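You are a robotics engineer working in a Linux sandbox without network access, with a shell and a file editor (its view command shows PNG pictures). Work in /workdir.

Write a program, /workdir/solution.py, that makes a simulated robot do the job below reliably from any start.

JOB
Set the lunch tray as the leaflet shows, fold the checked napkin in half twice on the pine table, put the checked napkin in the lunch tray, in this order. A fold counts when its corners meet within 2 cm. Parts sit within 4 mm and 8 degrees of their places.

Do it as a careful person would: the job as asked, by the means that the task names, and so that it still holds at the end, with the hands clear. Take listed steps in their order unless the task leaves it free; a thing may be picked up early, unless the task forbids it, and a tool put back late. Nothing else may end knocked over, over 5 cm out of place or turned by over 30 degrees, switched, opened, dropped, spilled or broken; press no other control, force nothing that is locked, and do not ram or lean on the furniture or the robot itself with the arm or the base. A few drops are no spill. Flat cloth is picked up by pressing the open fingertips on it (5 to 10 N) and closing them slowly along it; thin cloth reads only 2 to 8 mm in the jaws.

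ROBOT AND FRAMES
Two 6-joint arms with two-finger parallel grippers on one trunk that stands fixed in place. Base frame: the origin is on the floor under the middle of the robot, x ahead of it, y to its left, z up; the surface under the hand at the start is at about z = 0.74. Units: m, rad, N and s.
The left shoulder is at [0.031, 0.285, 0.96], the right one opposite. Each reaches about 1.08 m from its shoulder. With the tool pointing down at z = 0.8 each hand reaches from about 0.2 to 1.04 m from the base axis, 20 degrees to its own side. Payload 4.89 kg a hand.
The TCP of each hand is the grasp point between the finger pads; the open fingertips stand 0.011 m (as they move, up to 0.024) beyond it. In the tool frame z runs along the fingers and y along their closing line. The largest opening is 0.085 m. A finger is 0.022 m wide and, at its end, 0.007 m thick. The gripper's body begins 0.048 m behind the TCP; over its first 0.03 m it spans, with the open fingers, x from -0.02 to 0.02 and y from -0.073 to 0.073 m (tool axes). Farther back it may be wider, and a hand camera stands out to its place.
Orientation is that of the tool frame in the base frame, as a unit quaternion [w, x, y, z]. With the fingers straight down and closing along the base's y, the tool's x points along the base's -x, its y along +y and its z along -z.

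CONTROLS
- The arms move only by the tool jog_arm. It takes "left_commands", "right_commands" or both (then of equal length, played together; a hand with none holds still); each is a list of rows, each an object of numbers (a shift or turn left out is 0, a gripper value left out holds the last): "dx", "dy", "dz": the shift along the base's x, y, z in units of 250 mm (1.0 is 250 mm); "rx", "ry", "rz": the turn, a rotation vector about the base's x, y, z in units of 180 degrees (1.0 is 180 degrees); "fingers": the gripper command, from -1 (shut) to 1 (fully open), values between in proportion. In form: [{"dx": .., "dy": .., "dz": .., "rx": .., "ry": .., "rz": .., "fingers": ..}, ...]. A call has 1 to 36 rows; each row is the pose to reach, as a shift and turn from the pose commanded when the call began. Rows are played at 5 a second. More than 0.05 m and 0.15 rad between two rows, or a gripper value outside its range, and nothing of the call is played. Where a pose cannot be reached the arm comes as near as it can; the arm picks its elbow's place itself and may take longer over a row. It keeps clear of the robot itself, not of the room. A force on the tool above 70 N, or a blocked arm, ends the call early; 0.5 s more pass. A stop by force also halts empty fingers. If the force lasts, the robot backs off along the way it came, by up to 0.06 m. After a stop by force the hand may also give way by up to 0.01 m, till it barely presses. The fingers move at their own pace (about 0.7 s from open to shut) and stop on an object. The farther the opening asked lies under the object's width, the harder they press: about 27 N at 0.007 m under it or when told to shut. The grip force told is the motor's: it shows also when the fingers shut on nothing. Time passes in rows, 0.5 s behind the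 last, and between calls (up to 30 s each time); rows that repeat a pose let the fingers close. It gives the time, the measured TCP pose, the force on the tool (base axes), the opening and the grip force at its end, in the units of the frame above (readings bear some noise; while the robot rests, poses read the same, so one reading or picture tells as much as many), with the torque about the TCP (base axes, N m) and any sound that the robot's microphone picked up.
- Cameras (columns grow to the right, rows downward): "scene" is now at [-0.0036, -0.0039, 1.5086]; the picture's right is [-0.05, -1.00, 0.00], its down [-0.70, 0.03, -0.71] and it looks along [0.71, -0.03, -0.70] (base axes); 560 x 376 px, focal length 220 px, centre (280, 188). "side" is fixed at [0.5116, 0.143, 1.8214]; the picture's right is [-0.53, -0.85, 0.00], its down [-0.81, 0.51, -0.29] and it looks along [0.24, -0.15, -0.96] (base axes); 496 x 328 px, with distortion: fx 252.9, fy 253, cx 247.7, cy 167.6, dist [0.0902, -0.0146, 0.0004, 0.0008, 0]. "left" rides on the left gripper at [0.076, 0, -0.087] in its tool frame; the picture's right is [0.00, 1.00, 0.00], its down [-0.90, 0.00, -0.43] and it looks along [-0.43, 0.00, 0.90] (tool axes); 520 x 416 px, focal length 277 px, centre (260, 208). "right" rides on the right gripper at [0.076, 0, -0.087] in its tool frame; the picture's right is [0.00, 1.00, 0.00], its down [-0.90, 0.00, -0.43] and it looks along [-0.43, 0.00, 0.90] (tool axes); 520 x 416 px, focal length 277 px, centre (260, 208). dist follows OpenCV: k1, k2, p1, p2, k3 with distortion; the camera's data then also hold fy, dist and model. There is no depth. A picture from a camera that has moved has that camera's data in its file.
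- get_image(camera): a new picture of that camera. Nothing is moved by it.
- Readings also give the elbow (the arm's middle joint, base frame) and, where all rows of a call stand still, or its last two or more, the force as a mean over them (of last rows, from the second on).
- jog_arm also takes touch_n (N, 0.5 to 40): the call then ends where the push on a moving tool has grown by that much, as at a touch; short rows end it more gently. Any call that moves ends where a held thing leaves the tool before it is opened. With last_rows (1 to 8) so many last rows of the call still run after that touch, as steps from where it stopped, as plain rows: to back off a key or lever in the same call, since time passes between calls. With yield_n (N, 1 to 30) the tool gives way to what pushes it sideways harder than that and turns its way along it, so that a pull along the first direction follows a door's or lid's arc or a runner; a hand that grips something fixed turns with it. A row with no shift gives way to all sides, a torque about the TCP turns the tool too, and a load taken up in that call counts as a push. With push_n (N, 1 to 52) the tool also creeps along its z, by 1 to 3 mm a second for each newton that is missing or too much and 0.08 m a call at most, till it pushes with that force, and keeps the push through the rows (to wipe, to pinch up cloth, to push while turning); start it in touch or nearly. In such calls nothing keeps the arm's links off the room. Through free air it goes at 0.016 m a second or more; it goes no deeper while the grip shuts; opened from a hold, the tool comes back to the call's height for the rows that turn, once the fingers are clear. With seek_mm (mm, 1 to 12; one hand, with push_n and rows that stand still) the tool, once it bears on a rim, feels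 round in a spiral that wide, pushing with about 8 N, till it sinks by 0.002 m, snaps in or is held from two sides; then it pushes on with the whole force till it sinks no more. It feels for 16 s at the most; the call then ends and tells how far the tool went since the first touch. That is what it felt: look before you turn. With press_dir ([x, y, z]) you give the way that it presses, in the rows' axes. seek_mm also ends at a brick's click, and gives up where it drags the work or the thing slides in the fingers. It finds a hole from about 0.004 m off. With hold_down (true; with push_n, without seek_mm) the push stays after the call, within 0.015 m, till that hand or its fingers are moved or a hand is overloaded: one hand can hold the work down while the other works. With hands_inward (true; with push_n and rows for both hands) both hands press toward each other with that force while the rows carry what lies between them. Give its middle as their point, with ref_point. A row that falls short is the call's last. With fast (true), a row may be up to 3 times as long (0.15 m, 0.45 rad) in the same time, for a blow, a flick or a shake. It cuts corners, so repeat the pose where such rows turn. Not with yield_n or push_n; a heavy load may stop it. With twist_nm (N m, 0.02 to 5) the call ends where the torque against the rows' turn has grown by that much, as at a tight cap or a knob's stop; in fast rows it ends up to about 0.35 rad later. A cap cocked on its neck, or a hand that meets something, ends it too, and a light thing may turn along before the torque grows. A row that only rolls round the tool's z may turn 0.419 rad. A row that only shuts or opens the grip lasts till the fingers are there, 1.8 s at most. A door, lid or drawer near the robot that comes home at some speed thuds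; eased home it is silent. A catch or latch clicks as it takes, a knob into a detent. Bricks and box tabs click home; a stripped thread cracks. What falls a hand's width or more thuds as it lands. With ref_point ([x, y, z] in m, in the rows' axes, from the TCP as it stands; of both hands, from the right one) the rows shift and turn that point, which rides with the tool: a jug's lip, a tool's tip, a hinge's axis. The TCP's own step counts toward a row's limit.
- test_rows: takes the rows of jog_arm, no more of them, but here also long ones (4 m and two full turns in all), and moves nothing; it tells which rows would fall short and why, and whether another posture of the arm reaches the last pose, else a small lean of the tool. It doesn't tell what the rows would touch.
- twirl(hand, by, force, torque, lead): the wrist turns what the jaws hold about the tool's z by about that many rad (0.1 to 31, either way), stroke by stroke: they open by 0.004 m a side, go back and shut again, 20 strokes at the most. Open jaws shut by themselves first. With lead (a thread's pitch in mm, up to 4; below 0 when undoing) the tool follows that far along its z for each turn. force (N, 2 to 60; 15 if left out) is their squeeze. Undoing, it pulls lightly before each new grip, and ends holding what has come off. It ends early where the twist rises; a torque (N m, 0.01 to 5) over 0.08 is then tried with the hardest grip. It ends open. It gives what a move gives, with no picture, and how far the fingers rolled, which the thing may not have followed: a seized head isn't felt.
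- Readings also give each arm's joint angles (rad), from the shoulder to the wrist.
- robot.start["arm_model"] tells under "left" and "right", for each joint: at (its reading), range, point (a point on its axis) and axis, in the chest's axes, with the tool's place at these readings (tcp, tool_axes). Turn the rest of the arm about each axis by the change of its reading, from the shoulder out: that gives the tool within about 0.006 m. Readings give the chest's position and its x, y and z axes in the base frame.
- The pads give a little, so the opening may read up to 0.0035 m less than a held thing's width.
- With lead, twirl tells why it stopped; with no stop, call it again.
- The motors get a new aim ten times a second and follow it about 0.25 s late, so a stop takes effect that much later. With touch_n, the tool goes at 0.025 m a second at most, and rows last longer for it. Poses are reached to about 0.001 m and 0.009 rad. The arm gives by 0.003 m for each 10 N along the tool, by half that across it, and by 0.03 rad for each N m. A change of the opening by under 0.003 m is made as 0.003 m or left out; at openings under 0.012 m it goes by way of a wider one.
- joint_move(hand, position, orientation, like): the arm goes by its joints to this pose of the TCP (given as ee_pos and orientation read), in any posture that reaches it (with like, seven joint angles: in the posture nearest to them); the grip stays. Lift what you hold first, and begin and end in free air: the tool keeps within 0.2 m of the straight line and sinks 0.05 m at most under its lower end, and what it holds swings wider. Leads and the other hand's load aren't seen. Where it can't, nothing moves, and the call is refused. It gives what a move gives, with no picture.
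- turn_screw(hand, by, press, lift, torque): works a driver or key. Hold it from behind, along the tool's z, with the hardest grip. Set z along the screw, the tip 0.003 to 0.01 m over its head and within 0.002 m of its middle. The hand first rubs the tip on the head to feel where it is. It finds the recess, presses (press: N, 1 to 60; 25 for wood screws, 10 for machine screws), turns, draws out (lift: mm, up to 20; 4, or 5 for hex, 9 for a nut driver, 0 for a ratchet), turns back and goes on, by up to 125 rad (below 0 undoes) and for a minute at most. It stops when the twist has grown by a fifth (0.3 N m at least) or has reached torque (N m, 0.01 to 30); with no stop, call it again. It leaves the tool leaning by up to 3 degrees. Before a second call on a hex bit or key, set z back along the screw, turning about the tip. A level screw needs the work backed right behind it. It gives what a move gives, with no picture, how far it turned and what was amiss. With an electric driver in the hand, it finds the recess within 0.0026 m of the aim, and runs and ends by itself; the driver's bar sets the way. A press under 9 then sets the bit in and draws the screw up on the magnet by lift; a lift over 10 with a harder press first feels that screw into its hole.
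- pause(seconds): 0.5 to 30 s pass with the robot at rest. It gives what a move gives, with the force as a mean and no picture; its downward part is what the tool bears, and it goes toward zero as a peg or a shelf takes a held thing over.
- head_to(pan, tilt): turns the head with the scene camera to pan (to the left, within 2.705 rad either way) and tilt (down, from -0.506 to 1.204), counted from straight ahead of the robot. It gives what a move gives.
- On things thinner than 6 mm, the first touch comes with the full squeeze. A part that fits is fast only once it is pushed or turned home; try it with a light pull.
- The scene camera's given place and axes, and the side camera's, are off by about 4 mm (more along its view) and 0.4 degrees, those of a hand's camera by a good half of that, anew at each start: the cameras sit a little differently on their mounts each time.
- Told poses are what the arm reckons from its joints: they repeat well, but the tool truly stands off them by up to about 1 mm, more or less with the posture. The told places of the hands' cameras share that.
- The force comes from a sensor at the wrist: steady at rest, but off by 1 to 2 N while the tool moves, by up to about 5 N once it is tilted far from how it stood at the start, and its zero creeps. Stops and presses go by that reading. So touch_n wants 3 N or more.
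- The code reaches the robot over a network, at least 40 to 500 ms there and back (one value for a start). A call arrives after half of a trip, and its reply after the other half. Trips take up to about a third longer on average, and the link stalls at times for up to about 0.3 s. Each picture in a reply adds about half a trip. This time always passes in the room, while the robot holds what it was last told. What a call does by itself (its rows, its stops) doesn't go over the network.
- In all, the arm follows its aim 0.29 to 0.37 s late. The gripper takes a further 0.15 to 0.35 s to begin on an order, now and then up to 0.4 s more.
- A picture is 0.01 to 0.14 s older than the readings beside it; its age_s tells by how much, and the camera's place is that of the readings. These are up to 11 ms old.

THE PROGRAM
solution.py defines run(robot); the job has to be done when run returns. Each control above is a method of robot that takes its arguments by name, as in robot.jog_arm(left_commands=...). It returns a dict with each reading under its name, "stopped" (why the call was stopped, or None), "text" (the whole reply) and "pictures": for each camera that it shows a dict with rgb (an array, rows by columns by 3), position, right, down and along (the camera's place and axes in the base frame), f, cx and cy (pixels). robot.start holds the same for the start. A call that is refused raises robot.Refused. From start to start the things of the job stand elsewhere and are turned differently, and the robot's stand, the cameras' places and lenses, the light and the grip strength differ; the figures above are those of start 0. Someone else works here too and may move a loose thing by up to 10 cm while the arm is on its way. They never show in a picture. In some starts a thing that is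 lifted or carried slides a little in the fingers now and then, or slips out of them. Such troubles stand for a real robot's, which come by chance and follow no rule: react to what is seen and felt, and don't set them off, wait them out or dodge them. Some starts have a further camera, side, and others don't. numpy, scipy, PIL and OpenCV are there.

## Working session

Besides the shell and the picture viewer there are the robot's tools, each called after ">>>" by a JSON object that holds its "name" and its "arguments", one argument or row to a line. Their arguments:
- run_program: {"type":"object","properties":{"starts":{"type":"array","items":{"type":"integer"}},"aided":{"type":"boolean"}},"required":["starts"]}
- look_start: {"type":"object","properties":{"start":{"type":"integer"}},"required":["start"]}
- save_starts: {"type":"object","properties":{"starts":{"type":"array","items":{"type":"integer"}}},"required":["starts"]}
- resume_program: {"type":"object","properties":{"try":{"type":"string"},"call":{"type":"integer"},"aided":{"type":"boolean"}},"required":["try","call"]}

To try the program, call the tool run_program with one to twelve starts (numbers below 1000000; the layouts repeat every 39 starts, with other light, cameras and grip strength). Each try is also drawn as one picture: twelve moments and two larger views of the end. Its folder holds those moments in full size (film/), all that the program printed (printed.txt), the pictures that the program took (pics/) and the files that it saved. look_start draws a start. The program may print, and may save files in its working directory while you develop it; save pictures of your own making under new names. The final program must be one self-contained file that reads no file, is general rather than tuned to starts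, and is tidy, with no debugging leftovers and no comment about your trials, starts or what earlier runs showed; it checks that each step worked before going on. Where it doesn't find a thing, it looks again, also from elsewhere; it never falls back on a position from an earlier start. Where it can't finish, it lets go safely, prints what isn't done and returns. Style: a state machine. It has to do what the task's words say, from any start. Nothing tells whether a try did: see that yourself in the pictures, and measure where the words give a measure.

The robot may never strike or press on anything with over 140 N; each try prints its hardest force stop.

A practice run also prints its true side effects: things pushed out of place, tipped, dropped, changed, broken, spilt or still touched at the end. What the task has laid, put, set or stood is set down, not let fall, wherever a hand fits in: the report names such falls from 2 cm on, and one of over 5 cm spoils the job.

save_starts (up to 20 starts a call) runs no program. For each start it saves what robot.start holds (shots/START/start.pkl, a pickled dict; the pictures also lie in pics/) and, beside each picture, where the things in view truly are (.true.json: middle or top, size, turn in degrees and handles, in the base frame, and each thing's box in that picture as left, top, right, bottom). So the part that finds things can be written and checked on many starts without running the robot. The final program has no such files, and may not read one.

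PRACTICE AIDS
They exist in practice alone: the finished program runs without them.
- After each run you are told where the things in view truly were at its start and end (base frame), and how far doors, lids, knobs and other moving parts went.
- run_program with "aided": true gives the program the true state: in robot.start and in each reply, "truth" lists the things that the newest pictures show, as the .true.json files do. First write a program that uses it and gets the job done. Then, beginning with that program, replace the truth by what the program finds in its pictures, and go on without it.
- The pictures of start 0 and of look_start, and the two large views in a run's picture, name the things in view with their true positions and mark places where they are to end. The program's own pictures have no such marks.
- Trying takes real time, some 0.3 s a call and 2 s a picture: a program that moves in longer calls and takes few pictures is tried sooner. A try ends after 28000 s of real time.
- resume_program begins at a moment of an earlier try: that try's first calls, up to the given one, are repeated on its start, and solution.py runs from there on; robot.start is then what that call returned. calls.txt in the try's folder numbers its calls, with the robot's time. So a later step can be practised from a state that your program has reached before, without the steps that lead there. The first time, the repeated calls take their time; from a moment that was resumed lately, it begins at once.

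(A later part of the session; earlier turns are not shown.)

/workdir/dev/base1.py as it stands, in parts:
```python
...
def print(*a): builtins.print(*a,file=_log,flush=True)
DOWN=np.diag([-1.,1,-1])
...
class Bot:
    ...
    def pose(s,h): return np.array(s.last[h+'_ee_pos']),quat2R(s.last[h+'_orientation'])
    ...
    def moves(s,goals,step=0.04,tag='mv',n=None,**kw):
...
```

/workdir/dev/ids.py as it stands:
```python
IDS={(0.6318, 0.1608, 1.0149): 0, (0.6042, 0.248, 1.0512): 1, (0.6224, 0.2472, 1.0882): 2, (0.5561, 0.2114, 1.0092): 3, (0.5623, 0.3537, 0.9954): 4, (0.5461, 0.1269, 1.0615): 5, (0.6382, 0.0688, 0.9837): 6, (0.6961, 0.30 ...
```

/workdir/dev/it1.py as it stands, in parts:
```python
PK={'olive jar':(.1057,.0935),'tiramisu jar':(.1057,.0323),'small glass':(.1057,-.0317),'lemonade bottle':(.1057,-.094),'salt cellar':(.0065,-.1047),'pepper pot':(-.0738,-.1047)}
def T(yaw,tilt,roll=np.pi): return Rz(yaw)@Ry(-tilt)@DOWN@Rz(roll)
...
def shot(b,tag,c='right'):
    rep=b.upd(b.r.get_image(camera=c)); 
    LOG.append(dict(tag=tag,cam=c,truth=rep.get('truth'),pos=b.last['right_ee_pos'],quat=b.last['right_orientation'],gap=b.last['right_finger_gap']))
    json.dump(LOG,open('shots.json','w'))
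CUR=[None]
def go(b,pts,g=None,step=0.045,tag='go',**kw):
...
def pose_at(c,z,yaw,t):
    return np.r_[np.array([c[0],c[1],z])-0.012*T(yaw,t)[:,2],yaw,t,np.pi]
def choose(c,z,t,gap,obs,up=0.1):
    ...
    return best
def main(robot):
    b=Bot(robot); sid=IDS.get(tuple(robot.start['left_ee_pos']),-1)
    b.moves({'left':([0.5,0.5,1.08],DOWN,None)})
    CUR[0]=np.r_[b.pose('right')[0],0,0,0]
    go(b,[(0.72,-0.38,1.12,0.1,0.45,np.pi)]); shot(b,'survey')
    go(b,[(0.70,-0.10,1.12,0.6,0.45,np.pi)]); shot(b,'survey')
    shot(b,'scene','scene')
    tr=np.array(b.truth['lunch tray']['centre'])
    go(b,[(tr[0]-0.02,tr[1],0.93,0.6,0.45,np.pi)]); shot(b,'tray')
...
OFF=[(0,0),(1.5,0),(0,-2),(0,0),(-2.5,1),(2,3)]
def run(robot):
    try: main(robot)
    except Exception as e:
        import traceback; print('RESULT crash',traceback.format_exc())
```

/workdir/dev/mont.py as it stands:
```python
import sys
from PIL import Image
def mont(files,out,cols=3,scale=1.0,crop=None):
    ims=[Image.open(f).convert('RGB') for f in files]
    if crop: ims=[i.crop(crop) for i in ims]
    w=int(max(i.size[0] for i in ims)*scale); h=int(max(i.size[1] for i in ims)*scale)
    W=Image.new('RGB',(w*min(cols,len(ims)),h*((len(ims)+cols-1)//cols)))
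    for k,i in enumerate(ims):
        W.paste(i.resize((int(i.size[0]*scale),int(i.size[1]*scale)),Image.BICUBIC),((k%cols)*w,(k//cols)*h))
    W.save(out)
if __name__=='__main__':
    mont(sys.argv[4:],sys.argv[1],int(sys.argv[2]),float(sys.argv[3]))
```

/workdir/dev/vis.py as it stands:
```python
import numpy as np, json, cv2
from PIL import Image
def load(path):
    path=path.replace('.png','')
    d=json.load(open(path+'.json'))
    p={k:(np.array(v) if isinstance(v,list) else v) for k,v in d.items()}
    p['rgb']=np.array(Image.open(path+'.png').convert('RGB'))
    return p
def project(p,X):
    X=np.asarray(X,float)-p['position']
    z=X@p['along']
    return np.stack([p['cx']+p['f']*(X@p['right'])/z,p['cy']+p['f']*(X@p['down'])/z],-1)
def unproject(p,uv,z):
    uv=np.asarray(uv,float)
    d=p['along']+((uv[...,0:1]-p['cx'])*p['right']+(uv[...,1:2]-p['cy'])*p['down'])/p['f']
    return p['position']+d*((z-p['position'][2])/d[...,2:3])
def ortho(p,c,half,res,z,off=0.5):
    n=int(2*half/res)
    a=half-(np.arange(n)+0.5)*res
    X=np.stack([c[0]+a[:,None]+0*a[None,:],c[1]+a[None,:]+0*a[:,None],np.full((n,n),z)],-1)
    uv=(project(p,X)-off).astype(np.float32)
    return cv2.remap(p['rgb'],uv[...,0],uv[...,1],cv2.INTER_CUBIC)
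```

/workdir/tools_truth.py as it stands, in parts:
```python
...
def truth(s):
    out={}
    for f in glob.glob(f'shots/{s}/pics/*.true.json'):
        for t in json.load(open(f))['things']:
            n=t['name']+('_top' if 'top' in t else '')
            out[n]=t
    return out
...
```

View /workdir/tmp/a.png

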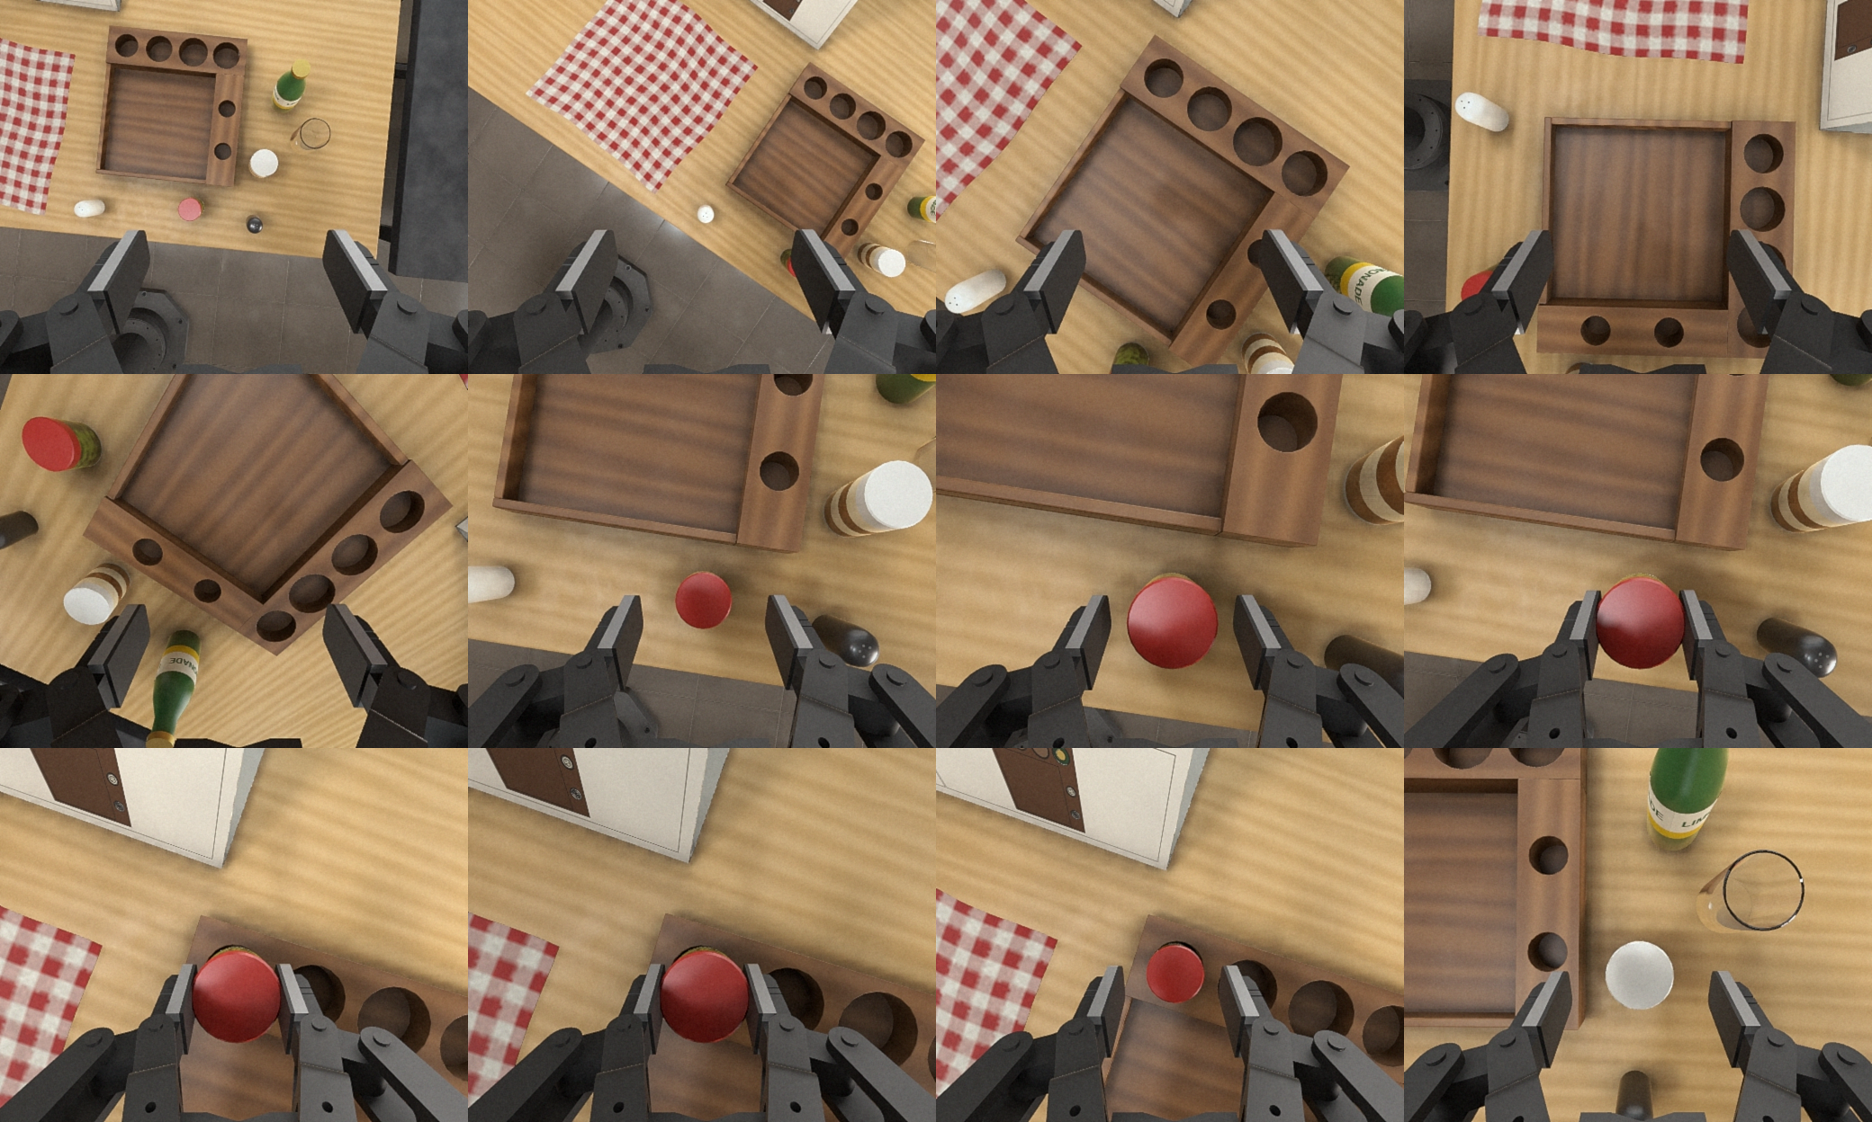

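```bash
cd /workdir; python3 - <<'E'
import json,glob,sys
sys.path.insert(0,'dev')
from mont import mont
def idx(d):
    L=json.load(open(d+'/shots.json')); F=[f for f in sorted(glob.glob(d+'/pics/*.png')) if '/000' not in f]
    return {(l['tag']):f for l,f in zip(L,F)}
A=idx('runs/020_start1'); B=idx('runs/020_start12')
F=[A[t+' '+n] for n in('small glass','lemonade bottle') for t in('hover','at','held','rim')]+[B['hover salt cellar'],B['at salt cellar'],A['held salt cellar'],A['held pepper pot']]
mont(F,'tmp/a.png',4,0.9)
L=json.load(open('runs/020_start12/shots.json'))
for l in L:
    for t in l['truth']:
        if t['name']=='salt cellar': print(l['tag'],t['centre'],l['pos'])
E
```

```text
survey [0.931, -0.274, 0.768] [0.7201, -0.3795, 1.1204]
survey [0.931, -0.274, 0.768] [0.6996, -0.0998, 1.1199]
scene [0.931, -0.274, 0.768] [0.6996, -0.0998, 1.1199]
tray [0.931, -0.274, 0.768] [0.8737, -0.0963, 0.9301]
tray [0.931, -0.274, 0.768] [0.864, -0.0747, 0.9297]
tray [0.931, -0.274, 0.768] [0.8742, -0.1152, 0.93]
hover olive jar [0.931, -0.274, 0.768] [0.6946, -0.0745, 0.861]
at olive jar [0.931, -0.274, 0.768] [0.6946, -0.0755, 0.7913]
held olive jar [0.931, -0.274, 0.768] [0.6941, -0.0757, 0.8683]
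over olive jar [0.931, -0.274, 0.768] [0.9947, -0.004, 0.8679]
rim olive jar [0.931, -0.274, 0.768] [0.9937, -0.0048, 0.8254]
done olive jar [0.931, -0.274, 0.768] [0.9943, -0.0046, 0.868]
hover tiramisu jar [0.931, -0.274, 0.768] [0.7017, -0.0089, 0.8619]
at tiramisu jar [0.931, -0.274, 0.768] [0.7016, -0.0081, 0.7917]
held tiramisu jar [0.931, -0.274, 0.768] [0.7017, -0.009, 0.8649]
over tiramisu jar [0.931, -0.274, 0.768] [0.9959, -0.0662, 0.8642]
rim tiramisu jar [0.931, -0.274, 0.768] [0.9969, -0.0662, 0.8262]
done tiramisu jar [0.931, -0.274, 0.768] [0.9957, -0.0665, 0.8676]
hover small glass [0.931, -0.274, 0.768] [0.7549, -0.3676, 0.8741]
at small glass [0.931, -0.274, 0.768] [0.7565, -0.3668, 0.8034]
held small glass [0.931, -0.274, 0.768] [0.7554, -0.3668, 0.9569]
over small glass [0.931, -0.274, 0.768] [0.9938, -0.133, 0.9563]
rim small glass [0.931, -0.274, 0.768] [0.9974, -0.1342, 0.8375]
done small glass [0.931, -0.274, 0.768] [0.9973, -0.1277, 0.893]
hover lemonade bottle [0.931, -0.274, 0.768] [0.8475, -0.3089, 0.9372]
at lemonade bottle [0.931, -0.274, 0.768] [0.8481, -0.3086, 0.8666]
held lemonade bottle [0.931, -0.274, 0.768] [0.847, -0.3089, 0.9625]
over lemonade bottle [0.931, -0.274, 0.768] [0.9945, -0.1902, 0.9622]
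rim lemonade bottle [0.931, -0.274, 0.768] [0.9951, -0.1909, 0.9018]
done lemonade bottle [0.931, -0.274, 0.768] [0.9948, -0.1907, 0.943]
hover salt cellar [0.931, -0.274, 0.768] [0.9259, -0.2748, 0.8617]
at salt cellar [0.878, -0.266, 0.768] [0.9261, -0.2748, 0.7918]
held salt cellar [0.878, -0.266, 0.768] [0.9254, -0.2749, 0.9504]
over salt cellar [0.878, -0.266, 0.768] [0.8955, -0.2017, 0.9506]
rim salt cellar [0.878, -0.266, 0.768] [0.8931, -0.1998, 0.826]
done salt cellar [0.878, -0.266, 0.768] [0.8932, -0.2005, 0.8636]
hover pepper pot [0.878, -0.266, 0.768] [0.6899, -0.168, 0.862]
at pepper pot [0.878, -0.266, 0.768] [0.6906, -0.168, 0.7923]
held pepper pot [0.878, -0.266, 0.768] [0.6897, -0.1682, 0.8626]
over pepper pot [0.878, -0.266, 0.768] [0.816, -0.2018, 0.8626]
rim pepper pot [0.878, -0.266, 0.768] [0.8171, -0.1975, 0.8264]
done pepper pot [0.878, -0.266, 0.768] [0.8139, -0.1981, 0.8674]
final [0.878, -0.266, 0.768] [0.874, -0.0946, 0.9695]
```

View /workdir/tmp/a.png

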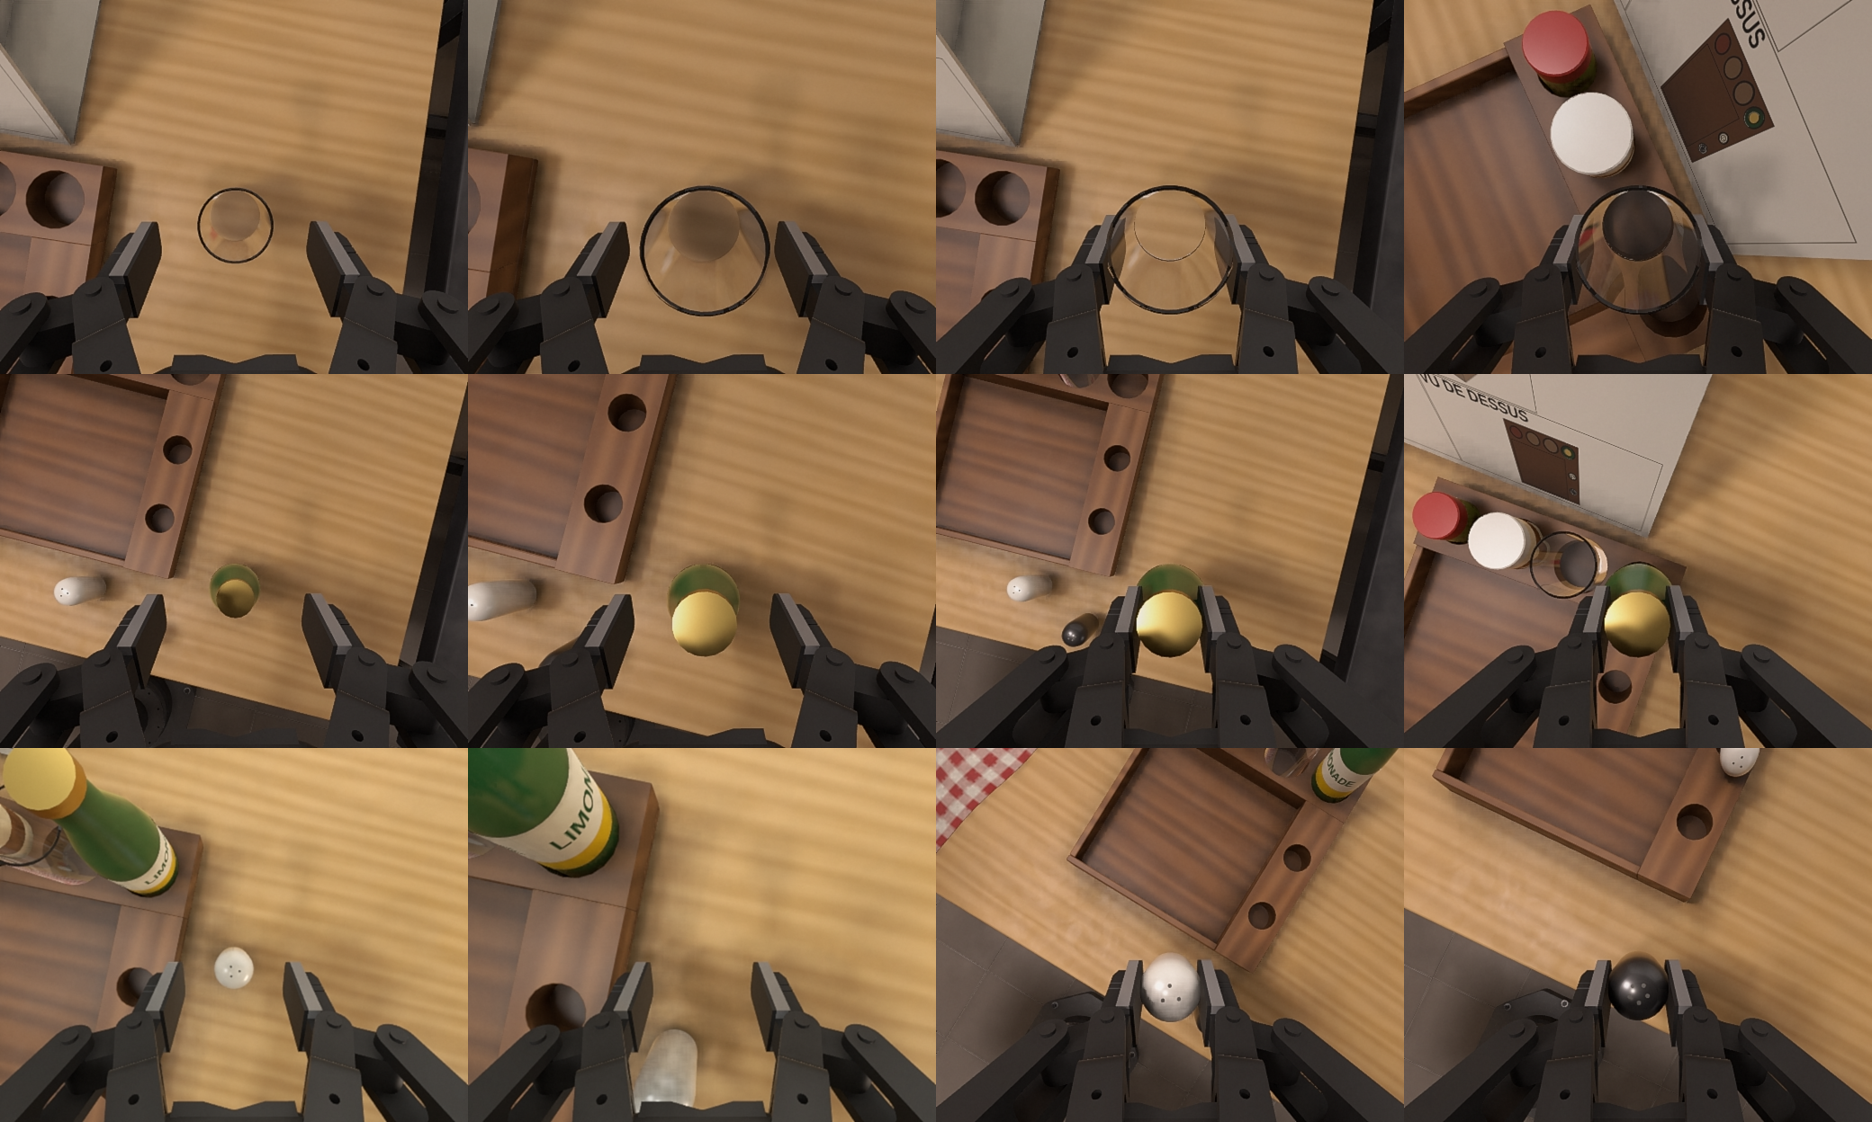

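```bash
cd /workdir; grep -v RESULT runs/020_start1/log.txt | sed -n '8,34p' | sed 's/stopped in row.*got/STOP/' | cut -c1-150; cat runs/020_start1/pics/010_right.json; ls runs/020_start1/pics | head -20; grep -h -o "sound[^\n]*" runs/020_start0/log.txt | head -3
```

```text
go r [ 0.724  -0.0455  0.93  ] -> [0.724, -0.0457, 0.9301] None t 37.2 F [-0.1, 0.9, -0.1] gap 0.0853 0.0 wall 7.9
go r [ 0.724 -0.045  0.93 ] -> [0.7234, -0.0448, 0.9298] None t 38.5 F [-0.1, 1.1, -0.4] gap 0.0853 0.0 wall 1.9
go r [ 0.5531 -0.0251  0.8618] -> [0.5535, -0.0256, 0.8618] None t 41.4 F [0.5, 0.3, 0.2] gap 0.0634 0.0 wall 3.1
go r [ 0.5531 -0.0251  0.7918] -> [0.553, -0.0248, 0.792] None t 43.7 F [0.5, 0.3, 0.2] gap 0.0634 0.1 wall 2.2
shut r [ 0.5531 -0.0251  0.7918] -> [0.5529, -0.0249, 0.7922] None t 46.4 F [0.6, 0.2, 0.1] gap 0.0407 26.2 wall 3.0
lift r [ 0.5531 -0.0251  0.8688] -> [0.5531, -0.0256, 0.8681] None t 48.1 F [0.0, 0.4, -1.8] gap 0.0407 26.3 wall 2.7
carry r [0.8453 0.0458 0.8688] -> [0.8458, 0.0462, 0.8685] None t 51.1 F [-0.3, 1.0, -1.4] gap 0.0407 26.3 wall 3.6
go r [0.8468 0.0458 0.8258] -> [0.8462, 0.0457, 0.8266] None t 53.0 F [-0.4, 1.1, -0.8] gap 0.0407 26.8 wall 2.1
insert r [0.8468 0.0458 0.7938] -> [0.8468, 0.0458, 0.7987] STOP t 56.1 F [0.1, 1.2, 0.5] gap 0.0407 26.8 wall 4.0
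go r [0.8468 0.0458 0.7987] -> [0.8469, 0.0459, 0.7987] None t 57.6 F [-0.3, 1.2, 0.2] gap 0.05 0.0 wall 1.6
go r [0.8469 0.0459 0.8687] -> [0.8471, 0.0458, 0.868] None t 59.4 F [-0.4, 0.8, -0.6] gap 0.05 0.1 wall 1.9
go r [0.5272 0.0594 0.8618] -> [0.5268, 0.0593, 0.8623] None t 63.2 F [0.2, 0.8, 0.2] gap 0.0688 0.1 wall 3.6
go r [0.5272 0.0594 0.7918] -> [0.5272, 0.0596, 0.7915] None t 65.5 F [-0.1, 0.8, 0.4] gap 0.0688 0.1 wall 1.8
shut r [0.5272 0.0594 0.7918] -> [0.5275, 0.0596, 0.7918] None t 68.2 F [0.0, 0.6, -0.1] gap 0.0468 26.0 wall 2.8
lift r [0.5272 0.0594 0.8648] -> [0.527, 0.0588, 0.8649] None t 69.9 F [-0.4, 1.1, -2.2] gap 0.0468 26.0 wall 3.1
carry r [ 0.8471 -0.0172  0.8648] -> [0.8475, -0.017, 0.8651] None t 73.1 F [-0.6, 1.1, -1.6] gap 0.0468 26.3 wall 4.1
go r [ 0.8471 -0.0192  0.8258] -> [0.8476, -0.019, 0.8256] None t 75.0 F [-0.6, 0.7, -1.0] gap 0.0468 26.0 wall 2.4
insert r [ 0.8471 -0.0192  0.7938] -> [0.8461, -0.019, 0.7984] STOP t 77.9 F [0.3, 1.5, 0.7] gap 0.0468 26.4 wall 3.8
go r [ 0.8461 -0.019   0.7984] -> [0.8464, -0.02, 0.7981] None t 79.4 F [0.4, 0.9, 0.0] gap 0.0562 0.0 wall 1.4
go r [ 0.8464 -0.02    0.8681] -> [0.8465, -0.0198, 0.8684] None t 81.1 F [0.1, 0.6, -0.5] gap 0.0562 0.1 wall 2.1
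go r [ 0.8498 -0.2958  0.8738] -> [0.8498, -0.2958, 0.8739] None t 84.5 F [-0.6, 1.6, 0.4] gap 0.0742 0.1 wall 3.0
go r [ 0.8498 -0.2958  0.8038] -> [0.8498, -0.2955, 0.8032] None t 86.8 F [-0.6, 1.7, 0.4] gap 0.0742 0.1 wall 1.5
shut r [ 0.8498 -0.2958  0.8038] -> [0.8499, -0.2954, 0.8046] None t 89.5 F [-0.8, 1.8, 0.2] gap 0.0504 27.3 wall 3.5
lift r [ 0.8498 -0.2958  0.8868] -> [0.8499, -0.2963, 0.8864] None t 91.2 F [-0.2, 1.2, -1.7] gap 0.0504 26.6 wall 2.3
carry r [ 0.8476 -0.0815  0.8868] -> [0.8475, -0.0809, 0.8866] None t 94.2 F [0.4, 0.3, -0.8] gap 0.0504 26.3 wall 4.5
go r [ 0.8476 -0.0815  0.8378] -> [0.8472, -0.082, 0.8381] None t 96.0 F [0.2, 0.7, -0.7] gap 0.0504 26.5 wall 2.5
insert r [ 0.8476 -0.0815  0.8058] -> [0.8479, -0.0818, 0.8107] STOP t 99.1 F [-0.1, 0.3, 1.6] gap 0.0504 26.7 wall 5.2
000_left.json
000_left.png
000_right.json
000_right.png
000_scene.json
000_scene.png
000_side.json
000_side.png
004_right.json
004_right.png
006_right.json
006_right.png
007_scene.json
007_scene.png
009_right.json
009_right.png
012_right.json
012_right.png
016_right.json
016_right.pngcat: runs/020_start1/pics/010_right.json: No such file or directory
```

```bash
cd /workdir; cat runs/020_start1/pics/012_right.json; python3 - <<'E'
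import json,glob,sys,numpy as np
sys.path.insert(0,'dev')
from vis import *
from scipy.spatial.transform import Rotation as Rot
np.set_printoptions(precision=2,suppress=True,linewidth=200)
d='runs/020_start1'
L=json.load(open(d+'/shots.json')); F=[f for f in sorted(glob.glob(d+'/pics/*.png')) if '/000' not in f]
for l,f in list(zip(L,F))[:22]:
    if l['cam']!='right': continue
    p=load(f); q=l['quat']; R=Rot.from_quat(q[1:]+q[:1]).as_matrix()
    C=np.column_stack([p['right'],p['down'],p['along']])
    print(l['tag'][:8],R.T@(p['position']-l['pos'])*1000,Rot.from_matrix(R.T@C).as_rotvec()*1000,q)
E
```

```text
{"position": [0.7136, 0.006, 1.0413], "right": [0.9994, 0.0323, -0.0063], "down": [0.0323, -0.9994, -0.0086], "along": [-0.0066, 0.0085, -1.0], "f": 276.8, "cx": 260.0, "cy": 208.0, "age_s": 0.08}survey [ 75.66  -0.96 -87.18] [-350.48 -349.5  1541.84] [-0.013, 0.973, 0.048, 0.224]
survey [ 75.86  -0.31 -86.97] [-347.36 -351.48 1543.65] [-0.064, 0.931, 0.29, 0.212]
tray [ 75.75  -0.47 -86.73] [-349.3  -350.04 1542.21] [-0.064, 0.932, 0.285, 0.213]
tray [ 76.74  -0.13 -86.41] [-347.37 -350.7  1543.51] [-0.163, 0.678, 0.7, 0.155]
tray [ 76.15   0.53 -86.86] [-345.38 -350.44 1542.67] [-0.001, 0.434, 0.901, 0.0]
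hover ol [ 76.42  -0.52 -86.4 ] [-348.26 -351.36 1542.23] [-0.14, 0.748, 0.626, 0.171]
at olive [ 76.23  -0.27 -86.38] [-347.67 -350.3  1544.63] [-0.146, 0.745, 0.629, 0.168]
held oli [ 76.42   0.09 -86.71] [-347.67 -351.61 1544.4 ] [-0.144, 0.744, 0.629, 0.172]
over oli [ 75.67  -0.63 -86.71] [-350.79 -351.51 1544.19] [-0.061, 0.939, 0.263, 0.213]
rim oliv [ 76.22  -0.71 -86.46] [-351.86 -351.25 1543.61] [-0.061, 0.938, 0.263, 0.216]
done oli [ 76.18  -0.64 -86.93] [-350.03 -352.52 1543.44] [-0.061, 0.937, 0.267, 0.216]
hover ti [ 75.96  -0.61 -86.85] [-348.81 -351.   1543.61] [-0.082, 0.908, 0.355, 0.205]
at tiram [ 75.93  -0.43 -86.91] [-348.57 -352.61 1545.03] [-0.081, 0.907, 0.356, 0.21]
held tir [ 76.03  -0.4  -86.74] [-348.82 -351.73 1543.06] [-0.081, 0.907, 0.355, 0.21]
over tir [ 76.    -0.32 -86.46] [-348.97 -351.29 1543.87] [-0.11, 0.842, 0.491, 0.192]
rim tira [ 76.02  -0.44 -86.62] [-348.1  -350.1  1544.71] [-0.113, 0.844, 0.487, 0.193]
done tir [ 76.2   -0.81 -86.57] [-348.47 -349.62 1543.38] [-0.112, 0.844, 0.488, 0.193]
hover sm [ 75.75  -1.16 -87.03] [-350.01 -350.02 1542.74] [-0.016, 0.972, 0.073, 0.224]
at small [ 75.72  -0.84 -86.89] [-350.58 -350.92 1542.48] [-0.016, 0.972, 0.073, 0.223]
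held sma [ 75.12  -1.19 -86.72] [-350.4  -348.06 1542.41] [-0.021, 0.972, 0.072, 0.221]
over sma [ 76.39  -0.73 -86.54] [-349.19 -350.85 1544.52] [-0.119, 0.818, 0.531, 0.188]
```

```bash
cd /workdir; python3 - <<'E'
s=open('dev/it1.py').read()
i=s.index('def main(robot):'); j=s.index('def run(robot):')
new='''def view(c,h,d,t):
    # camera above c at height h over the table, rolled d from the arm plane
    yaw=0
    for _ in range(4):
        R=T(yaw,t); p=np.array([c[0],c[1],TZ+h])-R@[0.076,0,-0.087]
        W=p-0.242*R[:,2]-[0.06,-0.42,0.96]
        yaw=np.arctan2(W[1],W[0])-np.arcsin(0.134/np.hypot(W[0],W[1]))+d
    return np.r_[p,yaw,t,np.pi]
def main(robot):
    b=Bot(robot)
    b.moves({'left':([0.5,0.5,1.08],DOWN,None)})
    CUR[0]=np.r_[b.pose('right')[0],np.pi,0,np.pi]
    go(b,[view((0.52,-0.25),0.5,np.pi,0)]); shot(b,'v0')
    tr=np.array(b.truth['pine table_top']['top'])+[-0.098,-0.225,0]
    go(b,[view(tr+[-0.2,-0.06,0],0.34,np.pi,0)]); shot(b,'v1')
    go(b,[view(tr+[-0.08,-0.14,0],0.36,1.5,0.45)]); shot(b,'v2')
    go(b,[view(tr+[-0.16,-0.08,0],0.38,0.25,0.45)]); shot(b,'v3')
    for i,(n,o) in enumerate(PK.items()):
        it=b.truth[n]; c=np.array(it['centre']); D,_,h=it['size']
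        obs=[(np.array(b.truth[m]['centre']),b.truth[m]['size'][0]/2,b.truth[m]['foot_top_z'][1]) for m in PK if m!=n]
        gz=max(0.041,h-0.022); t=0.45
        A=choose(c,TZ+gz,t,D+0.022,obs)
        v=pose_at(c,TZ+gz,A[1],t); hi=lambda v,z:np.r_[v[:2],z,v[3:]]
        zt=max(0.915,v[2]+0.07)
        go(b,[hi(CUR[0],max(zt,CUR[0][2])),hi(v,zt),hi(v,TZ+h+0.042)],D+0.022); shot(b,'hover '+n)
        c2=np.array(b.truth[n]['centre'])
        if np.linalg.norm(c2-c)>0.002: print('RESULT moved hover',n,c,c2); continue
        go(b,[v],step=0.02); shot(b,'at '+n)
        c2=np.array(b.truth[n]['centre'])
        if np.linalg.norm(c2-c)>0.002: print('RESULT moved at',n,c,c2)
    go(b,[hi(CUR[0],0.95)])
'''
open('dev/it2.py','w').write(s[:i]+new+s[j:])
E
cat dev/base1.py dev/ids.py dev/cl2.py dev/it2.py > solution.py
```

```text
(no output)
```

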